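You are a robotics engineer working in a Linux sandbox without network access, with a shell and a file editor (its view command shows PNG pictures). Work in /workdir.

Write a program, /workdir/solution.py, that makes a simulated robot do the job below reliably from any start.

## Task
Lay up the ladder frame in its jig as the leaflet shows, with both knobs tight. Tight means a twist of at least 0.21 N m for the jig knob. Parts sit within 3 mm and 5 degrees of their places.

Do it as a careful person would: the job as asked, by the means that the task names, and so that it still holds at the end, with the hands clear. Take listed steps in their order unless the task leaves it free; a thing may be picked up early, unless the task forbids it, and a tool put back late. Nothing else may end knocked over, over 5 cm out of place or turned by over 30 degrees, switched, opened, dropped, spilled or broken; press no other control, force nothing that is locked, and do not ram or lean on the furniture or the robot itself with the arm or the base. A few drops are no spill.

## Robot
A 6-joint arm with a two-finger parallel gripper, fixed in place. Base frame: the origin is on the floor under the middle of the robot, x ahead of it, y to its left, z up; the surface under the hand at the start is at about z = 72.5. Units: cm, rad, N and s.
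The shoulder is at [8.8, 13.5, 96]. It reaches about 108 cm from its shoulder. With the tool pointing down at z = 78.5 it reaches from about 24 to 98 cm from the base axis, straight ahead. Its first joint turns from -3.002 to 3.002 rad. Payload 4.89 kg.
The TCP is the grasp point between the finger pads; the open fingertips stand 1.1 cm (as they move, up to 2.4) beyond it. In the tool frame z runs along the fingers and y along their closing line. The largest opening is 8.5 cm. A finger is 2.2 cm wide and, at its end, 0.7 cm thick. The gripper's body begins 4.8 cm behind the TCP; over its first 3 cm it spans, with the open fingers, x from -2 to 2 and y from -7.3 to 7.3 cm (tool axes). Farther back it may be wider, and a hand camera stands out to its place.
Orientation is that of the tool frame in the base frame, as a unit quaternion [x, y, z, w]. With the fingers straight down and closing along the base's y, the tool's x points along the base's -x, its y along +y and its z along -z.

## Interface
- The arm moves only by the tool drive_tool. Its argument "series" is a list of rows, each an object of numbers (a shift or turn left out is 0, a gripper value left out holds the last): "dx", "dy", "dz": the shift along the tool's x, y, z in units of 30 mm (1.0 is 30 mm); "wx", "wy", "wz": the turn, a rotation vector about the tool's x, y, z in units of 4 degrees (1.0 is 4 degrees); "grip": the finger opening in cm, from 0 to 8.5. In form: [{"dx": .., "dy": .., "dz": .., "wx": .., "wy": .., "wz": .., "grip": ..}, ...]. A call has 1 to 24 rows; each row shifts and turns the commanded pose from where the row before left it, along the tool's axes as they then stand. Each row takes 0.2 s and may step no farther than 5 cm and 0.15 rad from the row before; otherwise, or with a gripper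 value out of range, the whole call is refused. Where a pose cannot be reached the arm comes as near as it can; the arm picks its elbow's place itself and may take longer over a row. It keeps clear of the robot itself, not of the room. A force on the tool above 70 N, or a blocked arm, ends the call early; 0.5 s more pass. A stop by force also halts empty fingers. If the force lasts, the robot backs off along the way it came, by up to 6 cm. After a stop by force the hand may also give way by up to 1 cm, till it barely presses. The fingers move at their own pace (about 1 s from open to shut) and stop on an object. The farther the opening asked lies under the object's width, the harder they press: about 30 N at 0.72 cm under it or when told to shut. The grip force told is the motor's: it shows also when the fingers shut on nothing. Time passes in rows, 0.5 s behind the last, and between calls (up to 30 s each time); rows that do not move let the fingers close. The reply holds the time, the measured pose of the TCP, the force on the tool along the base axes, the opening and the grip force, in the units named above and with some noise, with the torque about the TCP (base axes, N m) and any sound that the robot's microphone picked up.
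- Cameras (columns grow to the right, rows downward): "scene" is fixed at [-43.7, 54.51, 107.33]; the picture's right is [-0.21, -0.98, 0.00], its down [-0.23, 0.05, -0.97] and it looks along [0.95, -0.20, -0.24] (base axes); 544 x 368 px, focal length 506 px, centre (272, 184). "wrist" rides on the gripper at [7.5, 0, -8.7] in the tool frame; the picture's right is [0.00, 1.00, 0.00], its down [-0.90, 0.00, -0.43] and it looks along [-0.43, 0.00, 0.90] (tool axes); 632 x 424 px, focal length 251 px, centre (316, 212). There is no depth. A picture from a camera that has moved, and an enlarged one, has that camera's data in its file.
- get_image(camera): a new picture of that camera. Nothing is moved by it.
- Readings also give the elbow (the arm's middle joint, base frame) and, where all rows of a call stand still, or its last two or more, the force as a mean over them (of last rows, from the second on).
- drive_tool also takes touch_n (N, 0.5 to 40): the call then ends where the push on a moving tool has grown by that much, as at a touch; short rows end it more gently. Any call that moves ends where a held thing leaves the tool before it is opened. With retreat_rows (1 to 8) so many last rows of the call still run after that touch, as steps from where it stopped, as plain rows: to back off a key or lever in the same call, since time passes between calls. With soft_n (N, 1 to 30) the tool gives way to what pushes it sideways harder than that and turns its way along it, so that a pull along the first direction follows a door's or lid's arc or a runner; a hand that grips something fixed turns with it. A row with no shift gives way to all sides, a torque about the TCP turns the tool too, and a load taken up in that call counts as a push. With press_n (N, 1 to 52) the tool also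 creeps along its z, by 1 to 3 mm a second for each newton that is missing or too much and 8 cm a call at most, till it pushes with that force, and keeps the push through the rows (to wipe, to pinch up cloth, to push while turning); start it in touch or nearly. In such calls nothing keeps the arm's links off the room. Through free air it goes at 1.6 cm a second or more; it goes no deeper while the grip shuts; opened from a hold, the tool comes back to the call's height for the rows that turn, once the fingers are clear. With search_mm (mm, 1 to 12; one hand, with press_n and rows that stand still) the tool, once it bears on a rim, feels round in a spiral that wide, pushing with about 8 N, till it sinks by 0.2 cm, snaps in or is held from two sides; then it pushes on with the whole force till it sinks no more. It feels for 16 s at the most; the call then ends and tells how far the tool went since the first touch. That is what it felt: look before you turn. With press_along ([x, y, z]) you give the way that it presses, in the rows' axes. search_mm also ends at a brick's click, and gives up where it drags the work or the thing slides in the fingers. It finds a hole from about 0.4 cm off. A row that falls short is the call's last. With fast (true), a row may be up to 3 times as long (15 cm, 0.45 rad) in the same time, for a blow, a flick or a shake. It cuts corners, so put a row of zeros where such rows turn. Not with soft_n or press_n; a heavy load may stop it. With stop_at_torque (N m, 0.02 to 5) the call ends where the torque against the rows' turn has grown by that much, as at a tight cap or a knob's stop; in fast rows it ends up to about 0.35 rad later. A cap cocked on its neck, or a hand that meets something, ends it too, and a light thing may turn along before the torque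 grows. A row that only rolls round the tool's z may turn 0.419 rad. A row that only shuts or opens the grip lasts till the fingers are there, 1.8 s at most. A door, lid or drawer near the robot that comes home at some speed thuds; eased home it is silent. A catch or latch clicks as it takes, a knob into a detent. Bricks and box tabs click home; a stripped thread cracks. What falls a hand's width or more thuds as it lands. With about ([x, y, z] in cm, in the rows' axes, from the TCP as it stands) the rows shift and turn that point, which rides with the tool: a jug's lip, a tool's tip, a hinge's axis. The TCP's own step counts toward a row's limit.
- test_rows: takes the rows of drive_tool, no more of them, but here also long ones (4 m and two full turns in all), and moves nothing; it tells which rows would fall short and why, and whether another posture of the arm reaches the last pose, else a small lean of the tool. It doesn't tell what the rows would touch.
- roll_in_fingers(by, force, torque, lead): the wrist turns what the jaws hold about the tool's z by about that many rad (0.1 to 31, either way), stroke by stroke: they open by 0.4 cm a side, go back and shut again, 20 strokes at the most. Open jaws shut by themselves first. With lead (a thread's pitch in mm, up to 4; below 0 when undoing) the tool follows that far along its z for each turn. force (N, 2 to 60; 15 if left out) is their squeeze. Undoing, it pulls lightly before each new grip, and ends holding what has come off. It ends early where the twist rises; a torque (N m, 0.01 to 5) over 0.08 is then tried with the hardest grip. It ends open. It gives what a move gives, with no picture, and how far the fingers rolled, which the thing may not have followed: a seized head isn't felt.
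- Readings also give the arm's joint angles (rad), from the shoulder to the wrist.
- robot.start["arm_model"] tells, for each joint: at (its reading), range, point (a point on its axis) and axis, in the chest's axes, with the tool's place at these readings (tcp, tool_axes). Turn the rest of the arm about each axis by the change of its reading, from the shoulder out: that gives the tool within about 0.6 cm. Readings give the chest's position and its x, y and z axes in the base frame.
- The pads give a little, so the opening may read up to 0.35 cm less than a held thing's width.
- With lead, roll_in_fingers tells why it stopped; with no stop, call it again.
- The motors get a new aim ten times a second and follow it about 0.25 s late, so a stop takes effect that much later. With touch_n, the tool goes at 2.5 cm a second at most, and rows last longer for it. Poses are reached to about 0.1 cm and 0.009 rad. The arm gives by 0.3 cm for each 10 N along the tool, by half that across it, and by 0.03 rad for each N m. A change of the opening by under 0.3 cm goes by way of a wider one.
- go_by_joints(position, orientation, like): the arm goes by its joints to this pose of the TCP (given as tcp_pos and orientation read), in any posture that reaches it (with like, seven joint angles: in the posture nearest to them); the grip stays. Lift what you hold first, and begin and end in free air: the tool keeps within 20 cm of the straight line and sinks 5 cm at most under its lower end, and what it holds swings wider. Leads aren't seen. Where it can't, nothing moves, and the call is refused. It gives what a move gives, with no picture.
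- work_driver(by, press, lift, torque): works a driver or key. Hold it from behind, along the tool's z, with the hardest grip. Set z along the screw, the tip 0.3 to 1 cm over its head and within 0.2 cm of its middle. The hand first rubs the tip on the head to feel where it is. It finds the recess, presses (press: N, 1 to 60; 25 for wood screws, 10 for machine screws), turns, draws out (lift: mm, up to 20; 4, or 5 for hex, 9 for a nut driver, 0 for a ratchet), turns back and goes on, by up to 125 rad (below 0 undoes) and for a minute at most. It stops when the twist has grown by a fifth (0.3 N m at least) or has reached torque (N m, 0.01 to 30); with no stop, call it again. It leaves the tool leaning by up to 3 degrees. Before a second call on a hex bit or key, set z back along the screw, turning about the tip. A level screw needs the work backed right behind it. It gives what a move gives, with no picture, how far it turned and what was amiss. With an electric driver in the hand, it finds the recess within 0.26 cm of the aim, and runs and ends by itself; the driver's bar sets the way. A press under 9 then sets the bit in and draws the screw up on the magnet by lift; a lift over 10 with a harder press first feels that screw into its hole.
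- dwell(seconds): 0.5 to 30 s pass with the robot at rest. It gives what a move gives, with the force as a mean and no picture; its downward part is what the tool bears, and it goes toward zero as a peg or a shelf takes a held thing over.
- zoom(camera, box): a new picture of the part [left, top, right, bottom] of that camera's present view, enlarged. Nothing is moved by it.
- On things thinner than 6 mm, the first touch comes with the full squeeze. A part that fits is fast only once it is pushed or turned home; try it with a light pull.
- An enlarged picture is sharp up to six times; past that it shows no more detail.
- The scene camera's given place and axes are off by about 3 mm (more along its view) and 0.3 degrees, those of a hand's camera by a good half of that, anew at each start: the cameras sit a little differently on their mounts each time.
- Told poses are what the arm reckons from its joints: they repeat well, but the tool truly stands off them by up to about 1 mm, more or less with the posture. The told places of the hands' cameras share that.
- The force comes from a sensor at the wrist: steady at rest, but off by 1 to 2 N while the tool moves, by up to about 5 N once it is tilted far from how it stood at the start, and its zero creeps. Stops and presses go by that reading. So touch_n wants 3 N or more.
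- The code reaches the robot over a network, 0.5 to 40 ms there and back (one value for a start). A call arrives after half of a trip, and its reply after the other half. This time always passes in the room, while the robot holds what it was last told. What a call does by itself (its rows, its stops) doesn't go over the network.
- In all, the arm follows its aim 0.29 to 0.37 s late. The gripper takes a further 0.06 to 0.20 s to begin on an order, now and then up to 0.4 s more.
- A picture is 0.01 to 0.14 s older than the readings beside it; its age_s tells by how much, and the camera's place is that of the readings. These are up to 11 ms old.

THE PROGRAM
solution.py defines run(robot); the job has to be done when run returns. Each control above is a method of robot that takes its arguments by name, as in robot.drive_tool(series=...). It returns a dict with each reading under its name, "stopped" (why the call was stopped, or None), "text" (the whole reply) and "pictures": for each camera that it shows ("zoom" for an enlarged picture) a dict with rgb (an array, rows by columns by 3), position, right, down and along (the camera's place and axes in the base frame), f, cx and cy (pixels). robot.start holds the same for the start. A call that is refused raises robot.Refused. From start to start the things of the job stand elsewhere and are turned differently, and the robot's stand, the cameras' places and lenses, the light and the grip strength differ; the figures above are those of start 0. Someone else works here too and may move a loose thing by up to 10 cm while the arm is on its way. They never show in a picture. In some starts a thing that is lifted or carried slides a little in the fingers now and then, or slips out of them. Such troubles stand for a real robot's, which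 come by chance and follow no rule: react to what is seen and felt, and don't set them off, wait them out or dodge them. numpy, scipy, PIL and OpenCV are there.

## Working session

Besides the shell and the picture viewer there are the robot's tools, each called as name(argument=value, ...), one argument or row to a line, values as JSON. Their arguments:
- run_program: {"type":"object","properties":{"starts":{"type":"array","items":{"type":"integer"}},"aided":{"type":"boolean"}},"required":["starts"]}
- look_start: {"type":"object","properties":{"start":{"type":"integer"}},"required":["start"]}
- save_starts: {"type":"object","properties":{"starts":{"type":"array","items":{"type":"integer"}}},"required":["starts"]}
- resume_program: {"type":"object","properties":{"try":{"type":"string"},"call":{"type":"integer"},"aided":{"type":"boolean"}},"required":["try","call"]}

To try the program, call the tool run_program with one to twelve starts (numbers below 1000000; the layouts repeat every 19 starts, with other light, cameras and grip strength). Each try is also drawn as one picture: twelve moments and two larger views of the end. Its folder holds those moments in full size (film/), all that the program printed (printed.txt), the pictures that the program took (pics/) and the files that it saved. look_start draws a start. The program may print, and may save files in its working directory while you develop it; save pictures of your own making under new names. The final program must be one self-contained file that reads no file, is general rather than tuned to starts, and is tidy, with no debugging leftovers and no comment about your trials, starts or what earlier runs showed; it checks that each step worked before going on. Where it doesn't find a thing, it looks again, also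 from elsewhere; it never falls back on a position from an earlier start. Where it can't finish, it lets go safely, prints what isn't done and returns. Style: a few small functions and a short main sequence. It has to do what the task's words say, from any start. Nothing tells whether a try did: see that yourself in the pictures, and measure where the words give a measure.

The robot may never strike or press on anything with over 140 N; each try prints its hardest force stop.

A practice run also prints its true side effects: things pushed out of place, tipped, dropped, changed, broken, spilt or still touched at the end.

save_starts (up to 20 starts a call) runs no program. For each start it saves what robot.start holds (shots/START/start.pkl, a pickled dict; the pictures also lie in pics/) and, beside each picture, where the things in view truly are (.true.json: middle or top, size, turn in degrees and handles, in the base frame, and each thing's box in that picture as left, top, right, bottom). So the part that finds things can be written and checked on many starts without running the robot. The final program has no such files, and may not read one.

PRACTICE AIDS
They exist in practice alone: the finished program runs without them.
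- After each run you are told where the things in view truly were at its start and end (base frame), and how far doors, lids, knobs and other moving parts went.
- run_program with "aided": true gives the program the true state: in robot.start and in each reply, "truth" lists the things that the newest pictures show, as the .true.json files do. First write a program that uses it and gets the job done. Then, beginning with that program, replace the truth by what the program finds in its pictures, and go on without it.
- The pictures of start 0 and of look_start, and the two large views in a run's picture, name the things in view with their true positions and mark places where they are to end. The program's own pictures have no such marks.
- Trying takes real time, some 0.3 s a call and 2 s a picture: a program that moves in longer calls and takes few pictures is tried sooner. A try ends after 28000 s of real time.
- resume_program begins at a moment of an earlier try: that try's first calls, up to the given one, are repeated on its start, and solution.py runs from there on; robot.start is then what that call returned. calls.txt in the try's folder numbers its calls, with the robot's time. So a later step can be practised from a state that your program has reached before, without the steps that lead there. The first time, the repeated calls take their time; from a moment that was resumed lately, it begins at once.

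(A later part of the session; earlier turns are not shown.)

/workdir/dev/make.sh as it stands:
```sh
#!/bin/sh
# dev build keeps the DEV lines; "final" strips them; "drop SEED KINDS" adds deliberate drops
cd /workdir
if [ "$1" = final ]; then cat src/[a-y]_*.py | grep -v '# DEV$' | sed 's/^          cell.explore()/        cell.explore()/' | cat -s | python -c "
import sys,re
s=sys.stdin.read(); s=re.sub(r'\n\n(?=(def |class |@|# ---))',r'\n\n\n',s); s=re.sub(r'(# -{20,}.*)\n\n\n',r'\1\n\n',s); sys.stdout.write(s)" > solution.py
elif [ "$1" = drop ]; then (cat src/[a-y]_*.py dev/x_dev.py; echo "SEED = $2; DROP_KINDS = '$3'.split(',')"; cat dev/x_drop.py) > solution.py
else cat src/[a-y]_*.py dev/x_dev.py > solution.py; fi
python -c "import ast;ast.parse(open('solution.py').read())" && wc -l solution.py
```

```bash
cd /workdir; cut -c1-230 runs/031_start319/log.txt | head -90
```

```text
 501 missing [] [47.66 33.56 76.05 -0.    0.   -0.78] [ 0.11  0.16  0.1  -0.   -0.    0.  ]
 530 on top [ 0.03  0.16 -0.05] [0.1, 0.2, 0.7]
 534 PUSHED [ 0.24  1.99 -0.06] [ 0.04 -0.   -0.06] [-1.9, -6.0, 19.0] 
 544 match rail 0.92 [-22.38  -2.45  -3.62  -0.    -0.     1.47]
 557 seen rail 0.9 [ 0.   -0.02 -0.    0.    0.    0.  ] grasp 0.78 2.5 [-22.39  -2.45   0.24  -2.1    2.33  -0.  ]
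 566 grip 2.48 26.1 [-0.04  0.   -0.07 -0.   -0.    0.  ] [0.0, 0.4, 0.9] [0.08, -0.08, 0.05]
 571 in hand 0.9 0.9 [ 0.05 -0.05  0.02 -0.   -0.   -0.  ] 2.48 [0.1, 0.4, -4.1] [-0.05, 0.06, -0.01]
 571 host 0.82 [-0.01  0.03 -0.03]
 572 in hand 0.93 0.93 [ 0.03  0.04  0.02  0.   -0.   -0.  ] 2.48 [-0.2, 0.3, -4.3] [-0.05, 0.02, 0.02]
 572 host 0.83 [-0.01  0.03 -0.  ]
 577 down [-0.1   0.    0.02] [-0.4, 0.1, -3.3] [-0.09, 0.04, 0.21]
 578 pushed [1.7, 2.1, -3.2] None
 585 PLACED rail 0.91 1.32 [ 0.01 -0.1   0.38  0.    0.04  0.  ]
 591 PLACED rail 0.9 0.39 [-0.04 -0.02  0.01  0.03 -0.    0.  ]
 595 seen end tube 0.85 [ 0.03 -0.03 -0.   -0.   -0.   -0.  ] grasp 0.05 2.5 [-35.28  -1.26  -0.54   2.38  -2.05   0.  ]
 603 grip 2.48 26.7 [ 0.09 -0.04 -0.09  0.    0.    0.01] [-0.1, 0.1, 0.6] [0.01, -0.02, 0.01]
 608 in hand 0.85 0.85 [-0.04  0.06  0.01  0.    0.02  0.  ] 2.48 [0.1, 0.1, -1.2] [-0.03, 0.06, 0.0]
 608 host 0.85 [-0.01 -0.05 -0.04]
 609 in hand 0.82 0.82 [-0.02 -0.05  0.   -0.    0.01  0.  ] 2.48 [-0.3, -0.1, -1.6] [0.02, 0.01, 0.02]
 609 host 0.88 [ 0.03 -0.08 -0.04]
 612 down [-0.    0.01  0.14] [0.6, 0.6, 1.0] [-0.09, 0.16, 0.0]
 618 PLACED end tube 0.89 0.27 [ 0.06 -0.03  0.02 -0.   -0.02  0.  ]
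 622 seen end tube 0.86 [-0.01 -0.02 -0.   -0.    0.    0.01] grasp 0.13 2.5 [-41.14  13.92  -0.54  -1.81   2.56   0.  ]
 629 grip 2.48 27.0 [-0.03 -0.08  0.07 -0.   -0.   -0.  ] [0.6, 0.3, 0.0] [0.02, 0.03, 0.0]
 639 in hand 0.91 0.91 [ 0.02  0.02  0.02  0.    0.   -0.  ] 2.48 [-0.3, 0.1, -1.2] [-0.04, -0.01, 0.01]
 639 host 0.85 [-0.07  0.   -0.02]
 640 in hand 0.88 0.88 [ 0.01  0.01  0.01  0.    0.   -0.  ] 2.48 [0.3, -0.1, -1.6] [0.0, 0.07, 0.0]
 640 host 0.86 [-0.07  0.01 -0.01]
 644 down [ 0.03 -0.03 -0.02] [0.7, 0.4, 0.0] [0.01, -0.01, 0.02]
 650 PLACED end tube 0.9 0.23 [ 0.05  0.02  0.04 -0.   -0.02  0.  ]
 654 seen cross tube 0.93 [-0.01 -0.01 -0.    0.    0.   -0.  ] grasp 0.1 2.5 [ 43.   -14.03  -0.54  -1.34   2.84   0.  ]
 661 grip 2.48 26.9 [-0.02 -0.03 -0.05  0.   -0.   -0.01] [0.3, -0.4, -0.4] [0.01, 0.08, -0.01]
 670 in hand 0.89 0.89 [0.06 0.01 0.04 0.   0.   0.  ] 2.48 [0.2, 0.0, -1.5] [-0.02, 0.06, -0.01]
 670 host 0.83 [-0.05 -0.05  0.02]
 671 in hand 0.9 0.9 [ 0.   -0.    0.01 -0.    0.    0.  ] 2.48 [0.3, -0.1, -1.7] [-0.01, 0.07, 0.02]
 671 host 0.82 [-0.06 -0.04  0.03]
 675 down [ 0.02 -0.01 -0.06] [-0.6, -0.2, 4.6] [-0.13, 0.26, -0.01]
 682 PLACED cross tube 0.94 0.81 [ 0.05 -0.02 -0.24  0.   -0.02 -0.  ]
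 684 PLACED cross tube 0.95 0.48 [-0.01 -0.09 -0.11 -0.03 -0.01 -0.  ]
 689 seen bush 0.8 [-0.   -0.04 -0.    0.   -0.    0.  ] grasp 0.23 2.08 [ 3.05 14.57  1.48 -2.21  2.23  0.  ]
 696 grip 1.96 26.8 [ 0.   -0.03  0.01 -0.   -0.    0.  ] [-0.3, 0.0, 0.1] [-0.02, -0.03, 0.01]
 702 in hand 0.68 0.7 [ 0.02  0.03  0.   -0.   -0.01  0.  ] 1.96 [0.5, -0.1, -0.5] [0.01, 0.1, 0.02]
 702 host 0.89 [-0.06 -0.09 -0.04]
 703 in hand 0.71 0.71 [ 0.02 -0.02  0.01 -0.   -0.   -0.  ] 1.96 [-0.2, 0.0, -0.6] [-0.01, 0.01, 0.01]
 703 host 0.87 [-0.07 -0.11 -0.04]
 707 down [-0.02 -0.01  0.09] [-0.1, 0.3, 0.4] [-0.01, 0.01, 0.02]
 712 PLACED bush 0.85 0.75 [-0.02 -0.07 -0.21 -0.   -0.    0.  ]
 715 PLACED bush 0.89 0.55 [-0.03 -0.1  -0.13  0.   -0.    0.  ]
 723 seen bush 0.76 [-0.01 -0.08 -0.    0.   -0.   -0.  ] grasp 0.2 2.08 [34.29 13.57  1.48 -1.62  2.69  0.  ]
 730 grip 2.06 25.8 [ 0.06 -0.    0.06  0.01  0.    0.  ] [-0.1, 0.2, 0.3] [-0.06, 0.06, 0.01]
 739 in hand 0.71 0.71 [-0.05  0.04 -0.03 -0.   -0.    0.  ] 2.06 [-0.2, 0.2, -0.5] [-0.03, 0.01, 0.03]
 739 host 0.92 [ 0.09  0.01 -0.03]
 740 in hand 0.74 0.74 [ 0.02 -0.02  0.   -0.   -0.    0.  ] 2.06 [-0.1, 0.2, -0.5] [-0.05, 0.03, 0.01]
 740 host 0.92 [ 0.1   0.01 -0.03]
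 744 down [ 0.   -0.01  0.06] [-0.1, 0.5, 0.7] [-0.04, 0.0, 0.01]
 749 PLACED bush 0.82 0.51 [ 0.12  0.08  0.05 -0.   -0.   -0.  ]
 756 seen bush 0.78 [-0.05 -0.04 -0.    0.   -0.   -0.01] grasp 0.18 2.08 [39.19 11.33  1.48 -1.16  2.92  0.  ]
 763 grip 1.96 27.7 [-0.05 -0.   -0.06  0.    0.01  0.  ] [0.0, 0.3, 0.8] [0.01, 0.0, 0.01]
 769 in hand 0.73 0.73 [ 0.15 -0.03  0.06 -0.   -0.01 -0.  ] 1.96 [0.2, -0.3, -0.1] [0.04, 0.05, 0.01]
 769 host 0.88 [-0.11 -0.07 -0.03]
 770 in hand 0.72 0.72 [ 0.   -0.   -0.    0.   -0.01  0.  ] 1.96 [-0.2, 0.0, 0.2] [-0.02, -0.01, 0.03]
 770 host 0.88 [-0.08 -0.08 -0.03]
 774 down [-0.02 -0.01  0.12] [0.4, 0.1, 0.9] [-0.01, 0.05, 0.0]
 780 PLACED bush 0.87 0.87 [ 0.1  -0.04 -0.23 -0.    0.01  0.  ]
 783 PLACED bush 0.88 0.38 [ 0.03 -0.11 -0.   -0.    0.    0.  ]
 789 seen bush 0.73 [-0.01 -0.   -0.08  0.01  0.   -0.  ] grasp 1.8 2.08 [ 23.72 -22.76  -0.58  -1.96   1.98   0.45]
 796 grip 1.93 26.9 [ 0.01 -0.07  0.06 -0.   -0.    0.  ] [-0.9, -0.2, 0.6] [-0.01, -0.06, -0.02]
 804 in hand 0.77 0.77 [-0.08 -0.02 -0.04 -0.   -0.   -0.  ] 1.93 [-0.2, 0.4, -2.7] [0.04, 0.28, 0.07]
 804 host 0.9 [ 0.15  0.   -0.02]
 805 in hand 0.82 0.82 [-0.02 -0.01 -0.01  0.   -0.01  0.  ] 1.93 [-0.1, 0.5, -2.4] [0.0, 0.27, 0.08]
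 805 host 0.9 [ 0.13  0.01 -0.02]
 809 down [-0.04  0.02 -0.26] [-0.5, 0.7, -2.3] [0.0, 0.22, 0.1]
 815 PLACED bush 0.89 0.79 [ 0.04  0.11 -0.21 -0.   -0.    0.  ]
 819 PLACED bush 0.92 0.75 [ 0.01  0.09 -0.2  -0.   -0.    0.  ]
 825 PLACED bush 0.92 0.41 [ 0.05  0.07 -0.09 -0.01 -0.   -0.  ]
 828 seen lug 0.74 [ 0.05  0.06 -0.    0.   -0.   -0.  ] grasp 0.09 0.6 [27.88  3.53  3.89  0.   -3.14  0.  ]
 834 grip 0.59 26.2 [ 0.03  0.01 -0.1  -0.01 -0.    0.  ] [0.2, 0.3, 0.5] [0.01, 0.02, 0.01]
 843 in hand 0.8 0.8 [ 0.04 -0.02  0.01  0.   -0.   -0.  ] 0.59 [-0.3, 0.0, -0.1] [0.0, 0.01, 0.01]
 843 host 0.89 [ 0.05 -0.05 -0.02]
 844 in hand 0.79 0.79 [-0.01  0.04 -0.    0.    0.    0.  ] 0.59 [-0.2, -0.3, -0.3] [0.04, 0.0, 0.02]
 844 host 0.91 [ 0.03 -0.06 -0.01]
 848 down [-0.03  0.02  0.09] [0.0, 0.2, 0.3] [0.01, -0.02, 0.0]
 854 PLACED lug 0.77 0.3 [-0.01 -0.05  0.07 -0.    0.   -0.  ]
 859 seen lug 0.73 [ 0.01  0.01 -0.   -0.    0.   -0.01] grasp 0.14 0.6 [27.88  8.01  3.89  0.01 -3.14 -0.  ]
 865 grip 0.59 26.2 [ 0.03  0.01  0.06  0.    0.01 -0.  ] [0.2, 0.3, -0.1] [-0.05, 0.05, 0.01]
 871 in hand 0.77 0.77 [-0.04  0.02 -0.02 -0.    0.    0.  ] 0.59 [-0.1, -0.1, -0.8] [-0.01, 0.04, 0.01]
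 871 host 0.89 [-0.03 -0.02 -0.01]
 872 in hand 0.79 0.79 [ 0.02 -0.    0.   -0.   -0.    0.  ] 0.59 [0.3, 0.0, -0.5] [0.01, 0.07, 0.01]
 872 host 0.89 [-0.05 -0.02 -0.01]
 876 down [-0.01  0.03 -0.05] [0.3, 0.3, 0.4] [-0.03, 0.05, 0.02]
```

View /workdir/runs/031_start319/film.png

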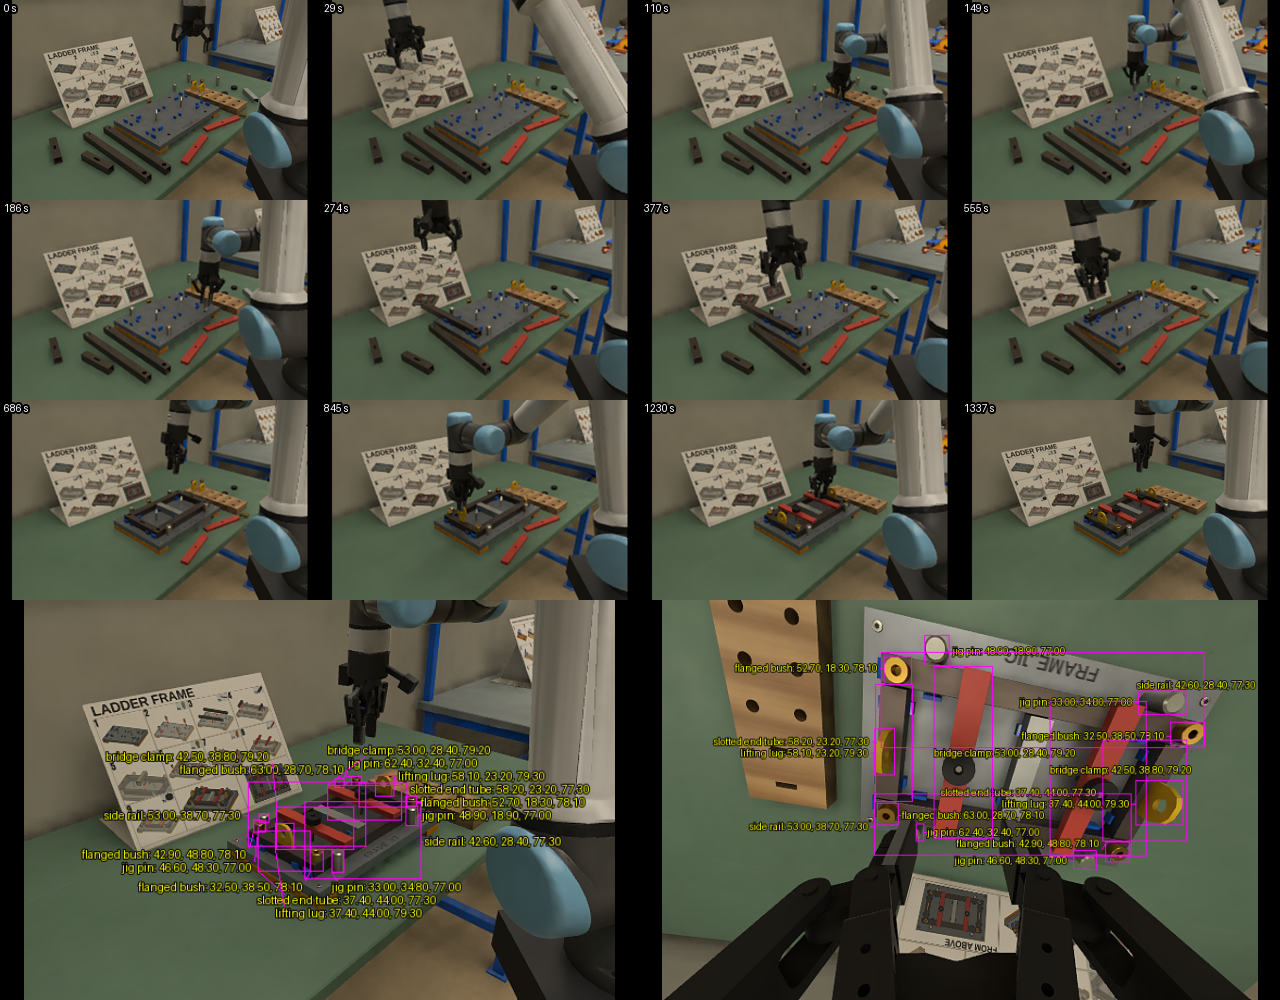

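```bash
cd /workdir; rm -rf dev/src_v3; cp -r src dev/src_v3; sh dev/make.sh final; cp solution.py dev/final_v3.py; awk 'length>124{print FILENAME": "FNR": "length}' solution.py; python -m pyflakes solution.py 2>&1 | head; sh dev/make.sh
```

```text
1476 solution.py
solution.py: 237: 125
solution.py: 832: 126
python3.13: No module named pyflakes
1540 solution.py
```

run_program(
  starts=[401,402,403,404,405,406,407,408,409,410,411,412],
)

```text
start 401: the program ran to its end; ended at 1075 s after 547 calls; force stops 0; side effects: none; picture: runs/032_start401/film.png
truly, at the start (base frame, cm): jig pin middle [83.9, 3.5, 75.2], turned 119.0 degrees; flanged bush middle [81.8, 38.9, 74.3], turned -51.0 degrees; jig pin middle [60.5, 8.3, 75.2], turned -22.0 degrees; flanged bush middle [73.7, -0.3, 74.3], turned -49.0 degrees; jig pin middle [60.3, 16.8, 75.2], turned -55.0 degrees; flanged bush middle [91.6, 29.8, 74.3], turned 59.0 degrees; jig pin middle [70.1, 24.7, 75.2], turned 70.0 degrees; flanged bush middle [79.9, -3.9, 74.3], turned 35.0 degrees; side rail middle [35.0, 53.7, 73.7], turned 40.0 degrees; slotted end tube middle [26.3, 65.3, 73.7], turned 38.0 degrees; lifting lug middle [78.1, 24.4, 76.2], turned -45.0 degrees; bridge clamp middle [11.4, 66.3, 73.1], turned 54.0 degrees; side rail middle [32.4, 61.6, 73.7], turned 43.0 degrees; slotted end tube middle [36.8, 79.8, 73.7], turned 71.0 degrees; lifting lug middle [81.3, 27.6, 76.2], turned -45.0 degrees; bridge clamp middle [47.7, 22.5, 73.1], turned -58.0 degrees
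truly, at the end (base frame, cm): jig pin middle [69.5, 39.5, 77.0], turned 147.0 degrees; flanged bush middle [39.6, 45.4, 78.1], turned -7.0 degrees; jig pin middle [55.9, 26.0, 77.0], turned -7.0 degrees; flanged bush middle [59.9, 25.4, 78.1], turned -18.0 degrees; jig pin middle [40.1, 41.8, 77.0], turned -26.0 degrees; flanged bush middle [49.9, 56.0, 78.1], turned 59.0 degrees; jig pin middle [53.7, 55.4, 77.0], turned 117.0 degrees; flanged bush middle [70.0, 35.9, 78.1], turned 111.0 degrees; side rail middle [60.0, 45.9, 77.3], turned -45.0 degrees; slotted end tube middle [44.4, 51.1, 77.3], turned 45.0 degrees; lifting lug middle [44.3, 51.1, 79.3], turned 44.0 degrees; bridge clamp middle [60.0, 35.4, 79.2], turned 45.0 degrees; side rail middle [49.7, 35.5, 77.3], turned -45.0 degrees; slotted end tube middle [65.2, 30.3, 77.3], turned 45.0 degrees; lifting lug middle [65.2, 30.3, 79.3], turned 45.0 degrees; bridge clamp middle [49.6, 45.8, 79.2], turned 45.0 degrees
Trying again: the part slipped out of the fingers.
Trying again: the end tube is not where it was.
The frame is laid up and clamped.
sim time 1075.4

start 402: the program ran to its end; ended at 1089 s after 537 calls; force stops 0; side effects: none; picture: runs/032_start402/film.png
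truly, at the start (base frame, cm): jig pin middle [39.0, 27.4, 75.2], turned 77.0 degrees; flanged bush middle [84.2, 43.0, 74.3], turned -98.0 degrees; jig pin middle [54.2, 16.4, 76.4], turned -30.0 degrees; flanged bush middle [93.0, 14.7, 74.3], turned 91.0 degrees; jig pin middle [71.9, 18.4, 75.2], turned 123.0 degrees; flanged bush middle [80.3, 39.1, 74.3], turned -88.0 degrees; jig pin middle [93.3, 3.5, 75.2], turned 104.0 degrees; flanged bush middle [79.4, 28.3, 74.3], turned 47.0 degrees; side rail middle [40.3, 52.3, 73.7], turned 45.0 degrees; slotted end tube middle [18.3, 63.2, 73.7], turned 44.0 degrees; lifting lug middle [85.2, 23.4, 76.2], turned -44.0 degrees; bridge clamp middle [39.9, 34.8, 73.1], turned -51.0 degrees; side rail middle [37.4, 57.6, 73.7], turned 40.0 degrees; slotted end tube middle [37.0, 83.0, 73.7], turned -38.0 degrees; lifting lug middle [88.4, 26.6, 76.2], turned -44.0 degrees; bridge clamp middle [54.0, 17.2, 73.1], turned -57.0 degrees
truly, at the end (base frame, cm): jig pin middle [43.6, 38.3, 77.0], turned 101.0 degrees; flanged bush middle [53.4, 52.4, 78.1], turned -83.0 degrees; jig pin middle [57.2, 51.8, 77.0], turned 0.0 degrees; flanged bush middle [73.6, 32.3, 78.1], turned 152.0 degrees; jig pin middle [59.5, 22.5, 77.0], turned 148.0 degrees; flanged bush middle [43.2, 42.0, 78.1], turned -54.0 degrees; jig pin middle [73.0, 36.0, 77.0], turned 132.0 degrees; flanged bush middle [63.4, 21.9, 78.1], turned 123.0 degrees; side rail middle [63.5, 42.3, 77.3], turned -45.0 degrees; slotted end tube middle [47.9, 47.5, 77.3], turned 45.0 degrees; lifting lug middle [47.8, 47.5, 79.3], turned 45.0 degrees; bridge clamp middle [63.6, 31.9, 79.2], turned -135.0 degrees; side rail middle [53.3, 32.0, 77.3], turned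 -45.0 degrees; slotted end tube middle [68.8, 26.7, 77.3], turned -135.0 degrees; lifting lug middle [68.8, 26.7, 79.3], turned 45.0 degrees; bridge clamp middle [53.1, 42.3, 79.2], turned 45.0 degrees
The frame is laid up and clamped.
sim time 1089.5

start 403: the program ran to its end; ended at 1150 s after 517 calls; force stops 0; side effects: none; picture: runs/032_start403/film.png
truly, at the start (base frame, cm): jig pin middle [73.8, 4.1, 75.2], turned 21.0 degrees; flanged bush middle [41.6, 35.2, 74.3], turned 172.0 degrees; jig pin middle [84.0, 36.3, 75.2], turned -47.0 degrees; flanged bush middle [70.6, 27.2, 74.3], turned 51.0 degrees; jig pin middle [78.3, 35.3, 75.2], turned -11.0 degrees; flanged bush middle [73.9, -2.3, 74.3], turned 112.0 degrees; jig pin middle [58.0, 12.5, 73.5], turned 43.0 degrees; flanged bush middle [52.6, 12.2, 74.3], turned -51.0 degrees; side rail middle [37.9, 57.6, 73.7], turned 40.0 degrees; slotted end tube middle [20.3, 62.7, 73.7], turned -172.0 degrees; lifting lug middle [78.1, 24.4, 76.2], turned -45.0 degrees; bridge clamp middle [33.2, 34.1, 73.1], turned -46.0 degrees; side rail middle [30.3, 59.2, 73.7], turned 45.0 degrees; slotted end tube middle [35.6, 80.8, 73.7], turned -128.0 degrees; lifting lug middle [81.3, 27.6, 76.2], turned -45.0 degrees; bridge clamp middle [50.3, 21.8, 73.1], turned -49.0 degrees
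truly, at the end (base frame, cm): jig pin middle [56.0, 25.9, 77.0], turned 50.0 degrees; flanged bush middle [70.1, 35.8, 78.1], turned -174.0 degrees; jig pin middle [53.7, 55.3, 77.0], turned -17.0 degrees; flanged bush middle [49.9, 56.0, 78.1], turned 126.0 degrees; jig pin middle [40.1, 41.8, 77.0], turned 20.0 degrees; flanged bush middle [59.7, 25.4, 78.1], turned 141.0 degrees; jig pin middle [69.5, 39.5, 77.0], turned 94.0 degrees; flanged bush middle [39.6, 45.6, 78.1], turned 9.0 degrees; side rail middle [60.0, 45.9, 77.3], turned -45.0 degrees; slotted end tube middle [44.4, 51.1, 77.3], turned -135.0 degrees; lifting lug middle [44.4, 51.1, 79.3], turned 45.0 degrees; bridge clamp middle [49.6, 46.0, 79.2], turned 45.0 degrees; side rail middle [49.6, 35.5, 77.3], turned -45.0 degrees; slotted end tube middle [65.2, 30.2, 77.3], turned -135.0 degrees; lifting lug middle [65.1, 30.2, 79.3], turned 45.0 degrees; bridge clamp middle [60.1, 35.5, 79.2], turned 45.0 degrees
The frame is laid up and clamped.
sim time 1150.5

start 404: the program ran to its end; ended at 1017 s after 505 calls; force stops 0; side effects: none; picture: runs/032_start404/film.png
truly, at the start (base frame, cm): jig pin middle [75.1, 5.2, 75.2], turned -180.0 degrees; flanged bush middle [77.8, 38.3, 74.3], turned 154.0 degrees; jig pin middle [87.5, 0.3, 75.2], turned 159.0 degrees; flanged bush middle [66.3, -0.9, 74.3], turned 22.0 degrees; jig pin middle [72.2, 44.2, 75.2], turned 148.0 degrees; flanged bush middle [102.6, 21.7, 74.3], turned 151.0 degrees; jig pin middle [62.4, 8.8, 75.2], turned -94.0 degrees; flanged bush middle [66.1, 16.1, 74.3], turned 49.0 degrees; side rail middle [44.2, 54.5, 73.7], turned 46.0 degrees; slotted end tube middle [20.4, 56.2,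 73.7], turned -31.0 degrees; lifting lug middle [81.7, 20.9, 76.2], turned -45.0 degrees; bridge clamp middle [40.1, 33.4, 73.1], turned -38.0 degrees; side rail middle [40.5, 58.5, 73.7], turned 46.0 degrees; slotted end tube middle [29.7, 71.5, 73.7], turned 109.0 degrees; lifting lug middle [84.9, 24.0, 76.2], turned -45.0 degrees; bridge clamp middle [53.4, 19.3, 73.1], turned -40.0 degrees
truly, at the end (base frame, cm): jig pin middle [59.5, 22.4, 77.0], turned -165.0 degrees; flanged bush middle [53.5, 52.3, 78.1], turned 142.0 degrees; jig pin middle [73.0, 36.0, 77.0], turned -170.0 degrees; flanged bush middle [63.4, 21.9, 78.1], turned 54.0 degrees; jig pin middle [43.7, 38.2, 77.0], turned 148.0 degrees; flanged bush middle [73.6, 32.3, 78.1], turned -143.0 degrees; jig pin middle [57.2, 51.8, 77.0], turned -65.0 degrees; flanged bush middle [43.1, 42.1, 78.1], turned 155.0 degrees; side rail middle [53.2, 31.9, 77.3], turned -45.0 degrees; slotted end tube middle [47.9, 47.6, 77.3], turned -135.0 degrees; lifting lug middle [47.9, 47.6, 79.3], turned 46.0 degrees; bridge clamp middle [63.5, 31.9, 79.2], turned 45.0 degrees; side rail middle [63.5, 42.3, 77.3], turned -45.0 degrees; slotted end tube middle [68.7, 26.7, 77.3], turned 45.0 degrees; lifting lug middle [68.8, 26.8, 79.3], turned 45.0 degrees; bridge clamp middle [53.2, 42.3, 79.2], turned 45.0 degrees
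The frame is laid up and clamped.
sim time 1017.0

start 405: the program ran to its end; ended at 1055 s after 512 calls; force stops 0; side effects: none; picture: runs/032_start405/film.png
truly, at the start (base frame, cm): jig pin middle [71.7, 3.5, 75.2], turned 146.0 degrees; flanged bush middle [42.4, 27.5, 74.3], turned -146.0 degrees; jig pin middle [51.1, 12.8, 75.2], turned -70.0 degrees; flanged bush middle [77.7, 41.1, 74.3], turned 133.0 degrees; jig pin middle [74.3, 33.9, 75.2], turned 48.0 degrees; flanged bush middle [29.0, 30.0, 74.3], turned -50.0 degrees; jig pin middle [38.3, 19.2, 75.2], turned 70.0 degrees; side rail middle [28.0, 53.9, 73.7], turned 46.0 degrees; slotted end tube middle [5.5, 67.8, 73.7], turned 92.0 degrees; lifting lug middle [71.1, 24.4, 76.2], turned -45.0 degrees; bridge clamp middle [30.8, 37.1, 73.1], turned -33.0 degrees; side rail middle [28.9, 65.5, 73.7], turned 51.0 degrees; slotted end tube middle [22.5, 78.0, 73.7], turned 94.0 degrees; lifting lug middle [74.2, 27.6, 76.2], turned -45.0 degrees; bridge clamp middle [43.3, 20.6, 73.1], turned -45.0 degrees; plain middle tube middle [81.5, 7.4, 73.7], turned 132.0 degrees
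truly, at the end (base frame, cm): jig pin middle [62.5, 39.5, 77.0], turned -164.0 degrees; flanged bush middle [63.1, 35.8, 78.1], turned -132.0 degrees; jig pin middle [48.8, 26.0, 77.0], turned -55.0 degrees; flanged bush middle [42.9, 55.9, 78.1], turned 143.0 degrees; jig pin middle [46.6, 55.3, 77.0], turned 79.0 degrees; flanged bush middle [32.4, 45.6, 78.1], turned -20.0 degrees; jig pin middle [33.0, 41.8, 77.0], turned 101.0 degrees; flanged bush middle [52.5, 25.5, 78.1], turned 173.0 degrees; side rail middle [53.0, 45.8, 77.3], turned -45.0 degrees; slotted end tube middle [58.2, 30.3, 77.3], turned 45.0 degrees; lifting lug middle [37.4, 51.1, 79.3], turned 45.0 degrees; bridge clamp middle [53.0, 35.5, 79.2], turned 45.0 degrees; side rail middle [42.5, 35.5, 77.3], turned -45.0 degrees; slotted end tube middle [37.3, 51.1, 77.3], turned 45.0 degrees; lifting lug middle [58.2, 30.2, 79.3], turned 45.0 degrees; bridge clamp middle [42.5, 45.9, 79.2], turned 45.0 degrees
The frame is laid up and clamped.
sim time 1055.4

start 406: the program ran to its end; ended at 1117 s after 532 calls; force stops 0; side effects: none; picture: runs/032_start406/film.png
truly, at the start (base frame, cm): jig pin middle [60.5, 7.1, 75.2], turned 108.0 degrees; flanged bush middle [87.5, 14.5, 74.3], turned -109.0 degrees; jig pin middle [67.1, -2.3, 75.2], turned 154.0 degrees; flanged bush middle [80.5, 5.6, 74.3], turned -108.0 degrees; jig pin middle [66.4, 15.6, 75.2], turned -142.0 degrees; flanged bush middle [70.2, 18.3, 74.3], turned 103.0 degrees; jig pin middle [50.0, 21.4, 75.2], turned -16.0 degrees; flanged bush middle [84.1, 8.9, 74.3], turned -132.0 degrees; side rail middle [41.3, 54.7, 73.7], turned 43.0 degrees; slotted end tube middle [21.0, 58.1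, 73.7], turned 12.0 degrees; lifting lug middle [81.7, 20.9, 76.2], turned -45.0 degrees; bridge clamp middle [37.2, 31.4, 73.1], turned -47.0 degrees; side rail middle [34.4, 57.4, 73.7], turned 51.0 degrees; slotted end tube middle [37.3, 76.8, 73.7], turned 164.0 degrees; lifting lug middle [84.9, 24.0, 76.2], turned -45.0 degrees; bridge clamp middle [54.0, 19.3, 73.1], turned -55.0 degrees
truly, at the end (base frame, cm): jig pin middle [59.5, 22.5, 77.0], turned 124.0 degrees; flanged bush middle [43.2, 42.1, 78.1], turned -53.0 degrees; jig pin middle [73.0, 36.0, 77.0], turned -176.0 degrees; flanged bush middle [63.4, 21.9, 78.1], turned -98.0 degrees; jig pin middle [57.2, 51.8, 77.0], turned -112.0 degrees; flanged bush middle [73.6, 32.2, 78.1], turned -162.0 degrees; jig pin middle [43.6, 38.3, 77.0], turned -9.0 degrees; flanged bush middle [53.5, 52.4, 78.1], turned -102.0 degrees; side rail middle [63.5, 42.3, 77.3], turned -45.0 degrees; slotted end tube middle [48.0, 47.6, 77.3], turned 45.0 degrees; lifting lug middle [48.0, 47.6, 79.3], turned 44.0 degrees; bridge clamp middle [53.1, 42.3, 79.2], turned 45.0 degrees; side rail middle [53.2, 32.0, 77.3], turned -45.0 degrees; slotted end tube middle [68.8, 26.7, 77.3], turned -135.0 degrees; lifting lug middle [68.8, 26.7, 79.3], turned 45.0 degrees; bridge clamp middle [63.5, 31.9, 79.2], turned 45.0 degrees
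Trying again: the fingers did not get the end tube.
The frame is laid up and clamped.
sim time 1117.5

start 407: the program ran to its end; ended at 1255 s after 562 calls; force stops 0; side effects: none; picture: runs/032_start407/film.png
truly, at the start (base frame, cm): jig pin middle [43.2, 31.4, 75.2], turned 86.0 degrees; flanged bush middle [88.1, 19.7, 74.3], turned 166.0 degrees; jig pin middle [58.2, 12.5, 75.2], turned -36.0 degrees; flanged bush middle [71.3, 49.7, 74.4], turned 147.0 degrees; jig pin middle [51.1, 24.6, 76.4], turned -162.0 degrees; flanged bush middle [94.5, 13.6, 74.3], turned 45.0 degrees; jig pin middle [74.2, 31.5, 73.5], turned 118.0 degrees; flanged bush middle [86.4, 39.6, 74.3], turned 92.0 degrees; side rail middle [40.1, 60.1, 73.7], turned 42.0 degrees; slotted end tube middle [20.1, 71.2, 73.7], turned 6.0 degrees; lifting lug middle [81.7, 27.9, 76.2], turned -45.0 degrees; bridge clamp middle [37.2, 38.7, 73.1], turned 113.0 degrees; side rail middle [33.6, 64.7, 73.7], turned 45.0 degrees; slotted end tube middle [39.6, 83.8, 73.7], turned 89.0 degrees; lifting lug middle [84.9, 31.1, 76.2], turned -45.0 degrees; bridge clamp middle [53.3, 21.0, 73.1], turned -48.0 degrees
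truly, at the end (base frame, cm): jig pin middle [43.6, 45.3, 77.0], turned 99.0 degrees; flanged bush middle [53.5, 59.5, 78.1], turned -174.0 degrees; jig pin middle [59.5, 29.5, 77.0], turned -22.0 degrees; flanged bush middle [73.6, 39.4, 78.1], turned 73.0 degrees; jig pin middle [57.2, 58.9, 77.0], turned -130.0 degrees; flanged bush middle [63.2, 28.9, 78.1], turned 60.0 degrees; jig pin middle [73.1, 43.0, 77.0], turned 31.0 degrees; flanged bush middle [43.0, 49.1, 78.1], turned 152.0 degrees; side rail middle [63.5, 49.4, 77.3], turned -45.0 degrees; slotted end tube middle [68.7, 33.8, 77.3], turned 45.0 degrees; lifting lug middle [48.0, 54.7, 79.3], turned 46.0 degrees; bridge clamp middle [53.1, 49.4, 79.2], turned 45.0 degrees; side rail middle [53.2, 39.0, 77.3], turned -45.0 degrees; slotted end tube middle [48.0, 54.7, 77.3], turned 45.0 degrees; lifting lug middle [68.7, 33.8, 79.3], turned 45.0 degrees; bridge clamp middle [63.6, 39.0, 79.2], turned 45.0 degrees
Trying again: the fingers met something by the pin.
The frame is laid up and clamped.
sim time 1254.7

start 408: the program ran to its end; ended at 1177 s after 530 calls; force stops 0; side effects: none; picture: runs/032_start408/film.png
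truly, at the start (base frame, cm): jig pin middle [54.5, 11.4, 75.2], turned 76.0 degrees; flanged bush middle [54.0, 21.9, 73.4], turned -171.0 degrees; jig pin middle [50.3, 14.8, 75.2], turned -66.0 degrees; flanged bush middle [79.3, 0.4, 74.3], turned -14.0 degrees; jig pin middle [62.5, 19.7, 75.2], turned -159.0 degrees; flanged bush middle [62.5, 5.3, 74.3], turned -66.0 degrees; jig pin middle [67.2, 0.6, 75.2], turned -112.0 degrees; flanged bush middle [77.7, 40.9, 74.3], turned -124.0 degrees; side rail middle [59.7, 60.5, 73.7], turned -45.0 degrees; slotted end tube middle [12.3, 61.5, 73.7], turned -1.0 degrees; lifting lug middle [78.1, 24.4, 76.2], turned -45.0 degrees; bridge clamp middle [23.7, 46.9, 73.1], turned -51.0 degrees; side rail middle [34.7, 66.1, 73.7], turned 41.0 degrees; slotted end tube middle [40.2, 82.6, 73.7], turned -127.0 degrees; lifting lug middle [81.3, 27.6, 76.2], turned -45.0 degrees; bridge clamp middle [50.3, 20.6, 73.1], turned -45.0 degrees
truly, at the end (base frame, cm): jig pin middle [55.9, 26.0, 77.0], turned 92.0 degrees; flanged bush middle [70.0, 35.8, 78.1], turned 113.0 degrees; jig pin middle [40.1, 41.8, 77.0], turned -37.0 degrees; flanged bush middle [49.8, 56.0, 78.1], turned 29.0 degrees; jig pin middle [53.7, 55.4, 77.0], turned -83.0 degrees; flanged bush middle [39.6, 45.5, 78.1], turned -21.0 degrees; jig pin middle [69.5, 39.5, 77.0], turned -79.0 degrees; flanged bush middle [59.8, 25.3, 78.1], turned -7.0 degrees; side rail middle [59.9, 45.9, 77.3], turned -45.0 degrees; slotted end tube middle [65.2, 30.2, 77.3], turned 45.0 degrees; lifting lug middle [44.4, 51.1, 79.3], turned 45.0 degrees; bridge clamp middle [49.6, 45.9, 79.2], turned -135.0 degrees; side rail middle [49.6, 35.5, 77.3],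 turned -45.0 degrees; slotted end tube middle [44.4, 51.1, 77.3], turned -135.0 degrees; lifting lug middle [65.2, 30.3, 79.3], turned 44.0 degrees; bridge clamp middle [60.1, 35.4, 79.2], turned -135.0 degrees
Trying again: the fingers did not get the bush.
The frame is laid up and clamped.
sim time 1177.2

start 409: the program ran to its end; ended at 1338 s after 674 calls; force stops 0; side effects: none; picture: runs/032_start409/film.png
truly, at the start (base frame, cm): jig pin middle [47.7, 26.7, 76.4], turned -86.0 degrees; flanged bush middle [67.8, 51.4, 74.3], turned 119.0 degrees; jig pin middle [61.4, 6.6, 75.2], turned -159.0 degrees; flanged bush middle [81.1, 12.0, 74.3], turned -49.0 degrees; jig pin middle [79.3, -0.8, 75.2], turned 140.0 degrees; flanged bush middle [71.7, 46.3, 74.3], turned -67.0 degrees; jig pin middle [86.3, 30.5, 75.2], turned 46.0 degrees; flanged bush middle [77.5, 34.9, 74.3], turned 148.0 degrees; side rail middle [36.7, 55.2, 73.7], turned 47.0 degrees; slotted end tube middle [22.3, 59.0, 73.7], turned 45.0 degrees; lifting lug middle [77.2, 22.2, 76.2], turned -48.0 degrees; bridge clamp middle [47.1, 21.1, 73.1], turned -46.0 degrees; side rail middle [37.4, 66.7, 73.7], turned -134.0 degrees; slotted end tube middle [19.5, 67.3, 73.7], turned 1.0 degrees; lifting lug middle [80.6, 25.2, 76.2], turned -48.0 degrees; bridge clamp middle [52.6, 22.3, 73.1], turned -47.0 degrees
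truly, at the end (base frame, cm): jig pin middle [40.1, 41.8, 77.0], turned -69.0 degrees; flanged bush middle [39.5, 45.6, 78.1], turned 127.0 degrees; jig pin middle [55.9, 26.0, 77.0], turned -144.0 degrees; flanged bush middle [70.2, 35.8, 78.1], turned 37.0 degrees; jig pin middle [69.5, 39.5, 77.0], turned 170.0 degrees; flanged bush middle [50.1, 55.9, 78.1], turned -82.0 degrees; jig pin middle [53.7, 55.3, 77.0], turned 79.0 degrees; flanged bush middle [59.7, 25.4, 78.1], turned -168.0 degrees; side rail middle [60.0, 45.8, 77.3], turned -45.0 degrees; slotted end tube middle [44.4, 51.0, 77.3], turned 45.0 degrees; lifting lug middle [44.4, 51.1, 79.3], turned 45.0 degrees; bridge clamp middle [49.6, 45.9, 79.2], turned 45.0 degrees; side rail middle [49.6, 35.5, 77.3], turned 135.0 degrees; slotted end tube middle [65.1, 30.2, 77.3], turned 45.0 degrees; lifting lug middle [65.1, 30.2, 79.3], turned 45.0 degrees; bridge clamp middle [60.1, 35.5, 79.2], turned 45.0 degrees
Trying again: the fingers met something by the rail.
Trying again: the part slipped out of the fingers.
Trying again: the part slipped out of the fingers.
Trying again: the part slipped out of the fingers.
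Trying again: the part slipped out of the fingers.
Trying again: the part slipped out of the fingers.
The frame is laid up and clamped.
sim time 1337.5

start 410: the program ran to its end; ended at 1039 s after 501 calls; force stops 0; side effects: none; picture: runs/032_start410/film.png
truly, at the start (base frame, cm): jig pin middle [79.8, 17.7, 75.2], turned 63.0 degrees; flanged bush middle [45.5, 19.8, 74.3], turned 44.0 degrees; jig pin middle [48.2, 27.0, 75.2], turned 83.0 degrees; flanged bush middle [79.1, 39.6, 74.3], turned -68.0 degrees; jig pin middle [38.6, 29.3, 75.2], turned -95.0 degrees; flanged bush middle [67.4, 54.9, 74.3], turned -91.0 degrees; jig pin middle [58.5, 11.2, 75.2], turned -24.0 degrees; flanged bush middle [82.6, 33.4, 74.3], turned -79.0 degrees; side rail middle [22.6, 75.6, 73.7], turned -148.0 degrees; slotted end tube middle [22.3, 60.5, 73.7], turned 27.0 degrees; lifting lug middle [78.1, 24.4, 76.2], turned -45.0 degrees; bridge clamp middle [31.3, 43.3, 73.1], turned 141.0 degrees; side rail middle [42.0, 66.4, 73.7], turned -126.0 degrees; slotted end tube middle [47.7, 83.1, 73.7], turned -136.0 degrees; lifting lug middle [81.3, 27.6, 76.2], turned -45.0 degrees; bridge clamp middle [50.3, 20.6, 73.1], turned -45.0 degrees
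truly, at the end (base frame, cm): jig pin middle [69.5, 39.5, 77.0], turned 79.0 degrees; flanged bush middle [39.6, 45.6, 78.1], turned 82.0 degrees; jig pin middle [53.6, 55.4, 77.0], turned 82.0 degrees; flanged bush middle [59.8, 25.5, 78.1], turned -68.0 degrees; jig pin middle [40.1, 41.8, 77.0], turned -86.0 degrees; flanged bush middle [50.0, 56.0, 78.1], turned -81.0 degrees; jig pin middle [55.9, 26.0, 77.0], turned -10.0 degrees; flanged bush middle [70.1, 35.8, 78.1], turned -62.0 degrees; side rail middle [49.7, 35.5, 77.3], turned 135.0 degrees; slotted end tube middle [44.4, 51.1, 77.3], turned 45.0 degrees; lifting lug middle [44.5, 51.1, 79.3], turned 45.0 degrees; bridge clamp middle [60.0, 35.4, 79.2], turned -135.0 degrees; side rail middle [60.0, 45.9, 77.3], turned 135.0 degrees; slotted end tube middle [65.2, 30.2, 77.3], turned -135.0 degrees; lifting lug middle [65.1, 30.2, 79.3], turned 45.0 degrees; bridge clamp middle [49.6, 45.8, 79.2], turned 45.0 degrees
The frame is laid up and clamped.
sim time 1039.3

start 411: the program ran to its end; ended at 1040 s after 522 calls; force stops 0; side effects: none; picture: runs/032_start411/film.png
truly, at the start (base frame, cm): jig pin middle [62.6, 15.1, 75.2], turned -42.0 degrees; flanged bush middle [90.7, 7.9, 74.3], turned 163.0 degrees; jig pin middle [56.9, 27.1, 75.2], turned 123.0 degrees; flanged bush middle [64.6, 7.9, 74.3], turned 58.0 degrees; jig pin middle [46.2, 27.9, 75.2], turned 13.0 degrees; flanged bush middle [65.4, 60.4, 74.3], turned -45.0 degrees; jig pin middle [94.7, 31.6, 75.2], turned -61.0 degrees; flanged bush middle [89.5, 33.2, 75.0], turned -52.0 degrees; side rail middle [41.7, 61.6, 73.7], turned 47.0 degrees; slotted end tube middle [24.4, 71.1,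 73.7], turned 71.0 degrees; lifting lug middle [82.1, 29.4, 76.2], turned -41.0 degrees; bridge clamp middle [39.6, 39.4, 73.1], turned -50.0 degrees; side rail middle [36.0, 65.3, 73.7], turned 50.0 degrees; slotted end tube middle [32.4, 85.4, 73.7], turned -72.0 degrees; lifting lug middle [85.0, 32.8, 76.2], turned -41.0 degrees; bridge clamp middle [53.9, 24.2, 73.1], turned -45.0 degrees
truly, at the end (base frame, cm): jig pin middle [59.5, 29.5, 77.0], turned -28.0 degrees; flanged bush middle [73.7, 39.3, 78.1], turned -143.0 degrees; jig pin middle [57.2, 58.9, 77.0], turned 153.0 degrees; flanged bush middle [63.3, 28.9, 78.1], turned 80.0 degrees; jig pin middle [43.6, 45.3, 77.0], turned 26.0 degrees; flanged bush middle [43.1, 49.1, 78.1], turned -6.0 degrees; jig pin middle [73.0, 43.0, 77.0], turned -46.0 degrees; flanged bush middle [53.4, 59.4, 78.1], turned -85.0 degrees; side rail middle [63.5, 49.4, 77.3], turned -45.0 degrees; slotted end tube middle [68.7, 33.8, 77.3], turned 45.0 degrees; lifting lug middle [48.0, 54.5, 79.3], turned 45.0 degrees; bridge clamp middle [53.1, 49.4, 79.2], turned 45.0 degrees; side rail middle [53.2, 39.0, 77.3], turned -45.0 degrees; slotted end tube middle [47.9, 54.6, 77.3], turned -135.0 degrees; lifting lug middle [68.7, 33.7, 79.3], turned 45.0 degrees; bridge clamp middle [63.6, 39.0, 79.2], turned 45.0 degrees
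Trying again: the fingers did not get the end tube.
The frame is laid up and clamped.
sim time 1039.9

start 412: the program ran to its end; ended at 1058 s after 508 calls; force stops 0; side effects: none; picture: runs/032_start412/film.png
truly, at the start (base frame, cm): jig pin middle [93.1, 10.0, 75.2], turned 29.0 degrees; flanged bush middle [81.3, 44.7, 74.3], turned 76.0 degrees; jig pin middle [96.8, 7.4, 75.2], turned -43.0 degrees; flanged bush middle [102.5, 17.7, 74.3], turned -25.0 degrees; jig pin middle [54.0, 28.6, 75.2], turned 114.0 degrees; flanged bush middle [96.9, 15.4, 74.3], turned 125.0 degrees; jig pin middle [69.9, 4.3, 75.2], turned 143.0 degrees; flanged bush middle [90.1, 35.1, 74.3], turned -20.0 degrees; side rail middle [44.4, 55.5, 73.7], turned 44.0 degrees; slotted end tube middle [24.1, 67.9, 73.7], turned -5.0 degrees; lifting lug middle [88.5, 22.0, 76.2], turned -51.0 degrees; bridge clamp middle [43.0, 36.1, 73.1], turned -48.0 degrees; side rail middle [42.7, 66.0, 73.7], turned 56.0 degrees; slotted end tube middle [44.2, 83.4, 73.7], turned -124.0 degrees; lifting lug middle [92.0, 24.8, 76.2], turned -51.0 degrees; bridge clamp middle [57.3, 18.1, 73.1], turned -38.0 degrees
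truly, at the end (base frame, cm): jig pin middle [63.0, 26.0, 77.0], turned 44.0 degrees; flanged bush middle [46.6, 45.5, 78.1], turned 126.0 degrees; jig pin middle [76.6, 39.5, 77.0], turned -17.0 degrees; flanged bush middle [77.1, 35.8, 78.1], turned 37.0 degrees; jig pin middle [47.1, 41.8, 77.0], turned 100.0 degrees; flanged bush middle [66.8, 25.4, 78.1], turned 139.0 degrees; jig pin middle [60.7, 55.4, 77.0], turned 175.0 degrees; flanged bush middle [57.0, 55.9, 78.1], turned -20.0 degrees; side rail middle [67.0, 45.9, 77.3], turned -45.0 degrees; slotted end tube middle [51.4, 51.0, 77.3], turned 45.0 degrees; lifting lug middle [51.4, 51.0, 79.3], turned 45.0 degrees; bridge clamp middle [56.7, 45.9, 79.2], turned 45.0 degrees; side rail middle [56.7, 35.5, 77.3], turned -45.0 degrees; slotted end tube middle [72.4, 30.3, 77.3], turned -135.0 degrees; lifting lug middle [72.4, 30.2, 79.3], turned 45.0 degrees; bridge clamp middle [67.1, 35.4, 79.2], turned 45.0 degrees
The frame is laid up and clamped.
sim time 1058.4
```

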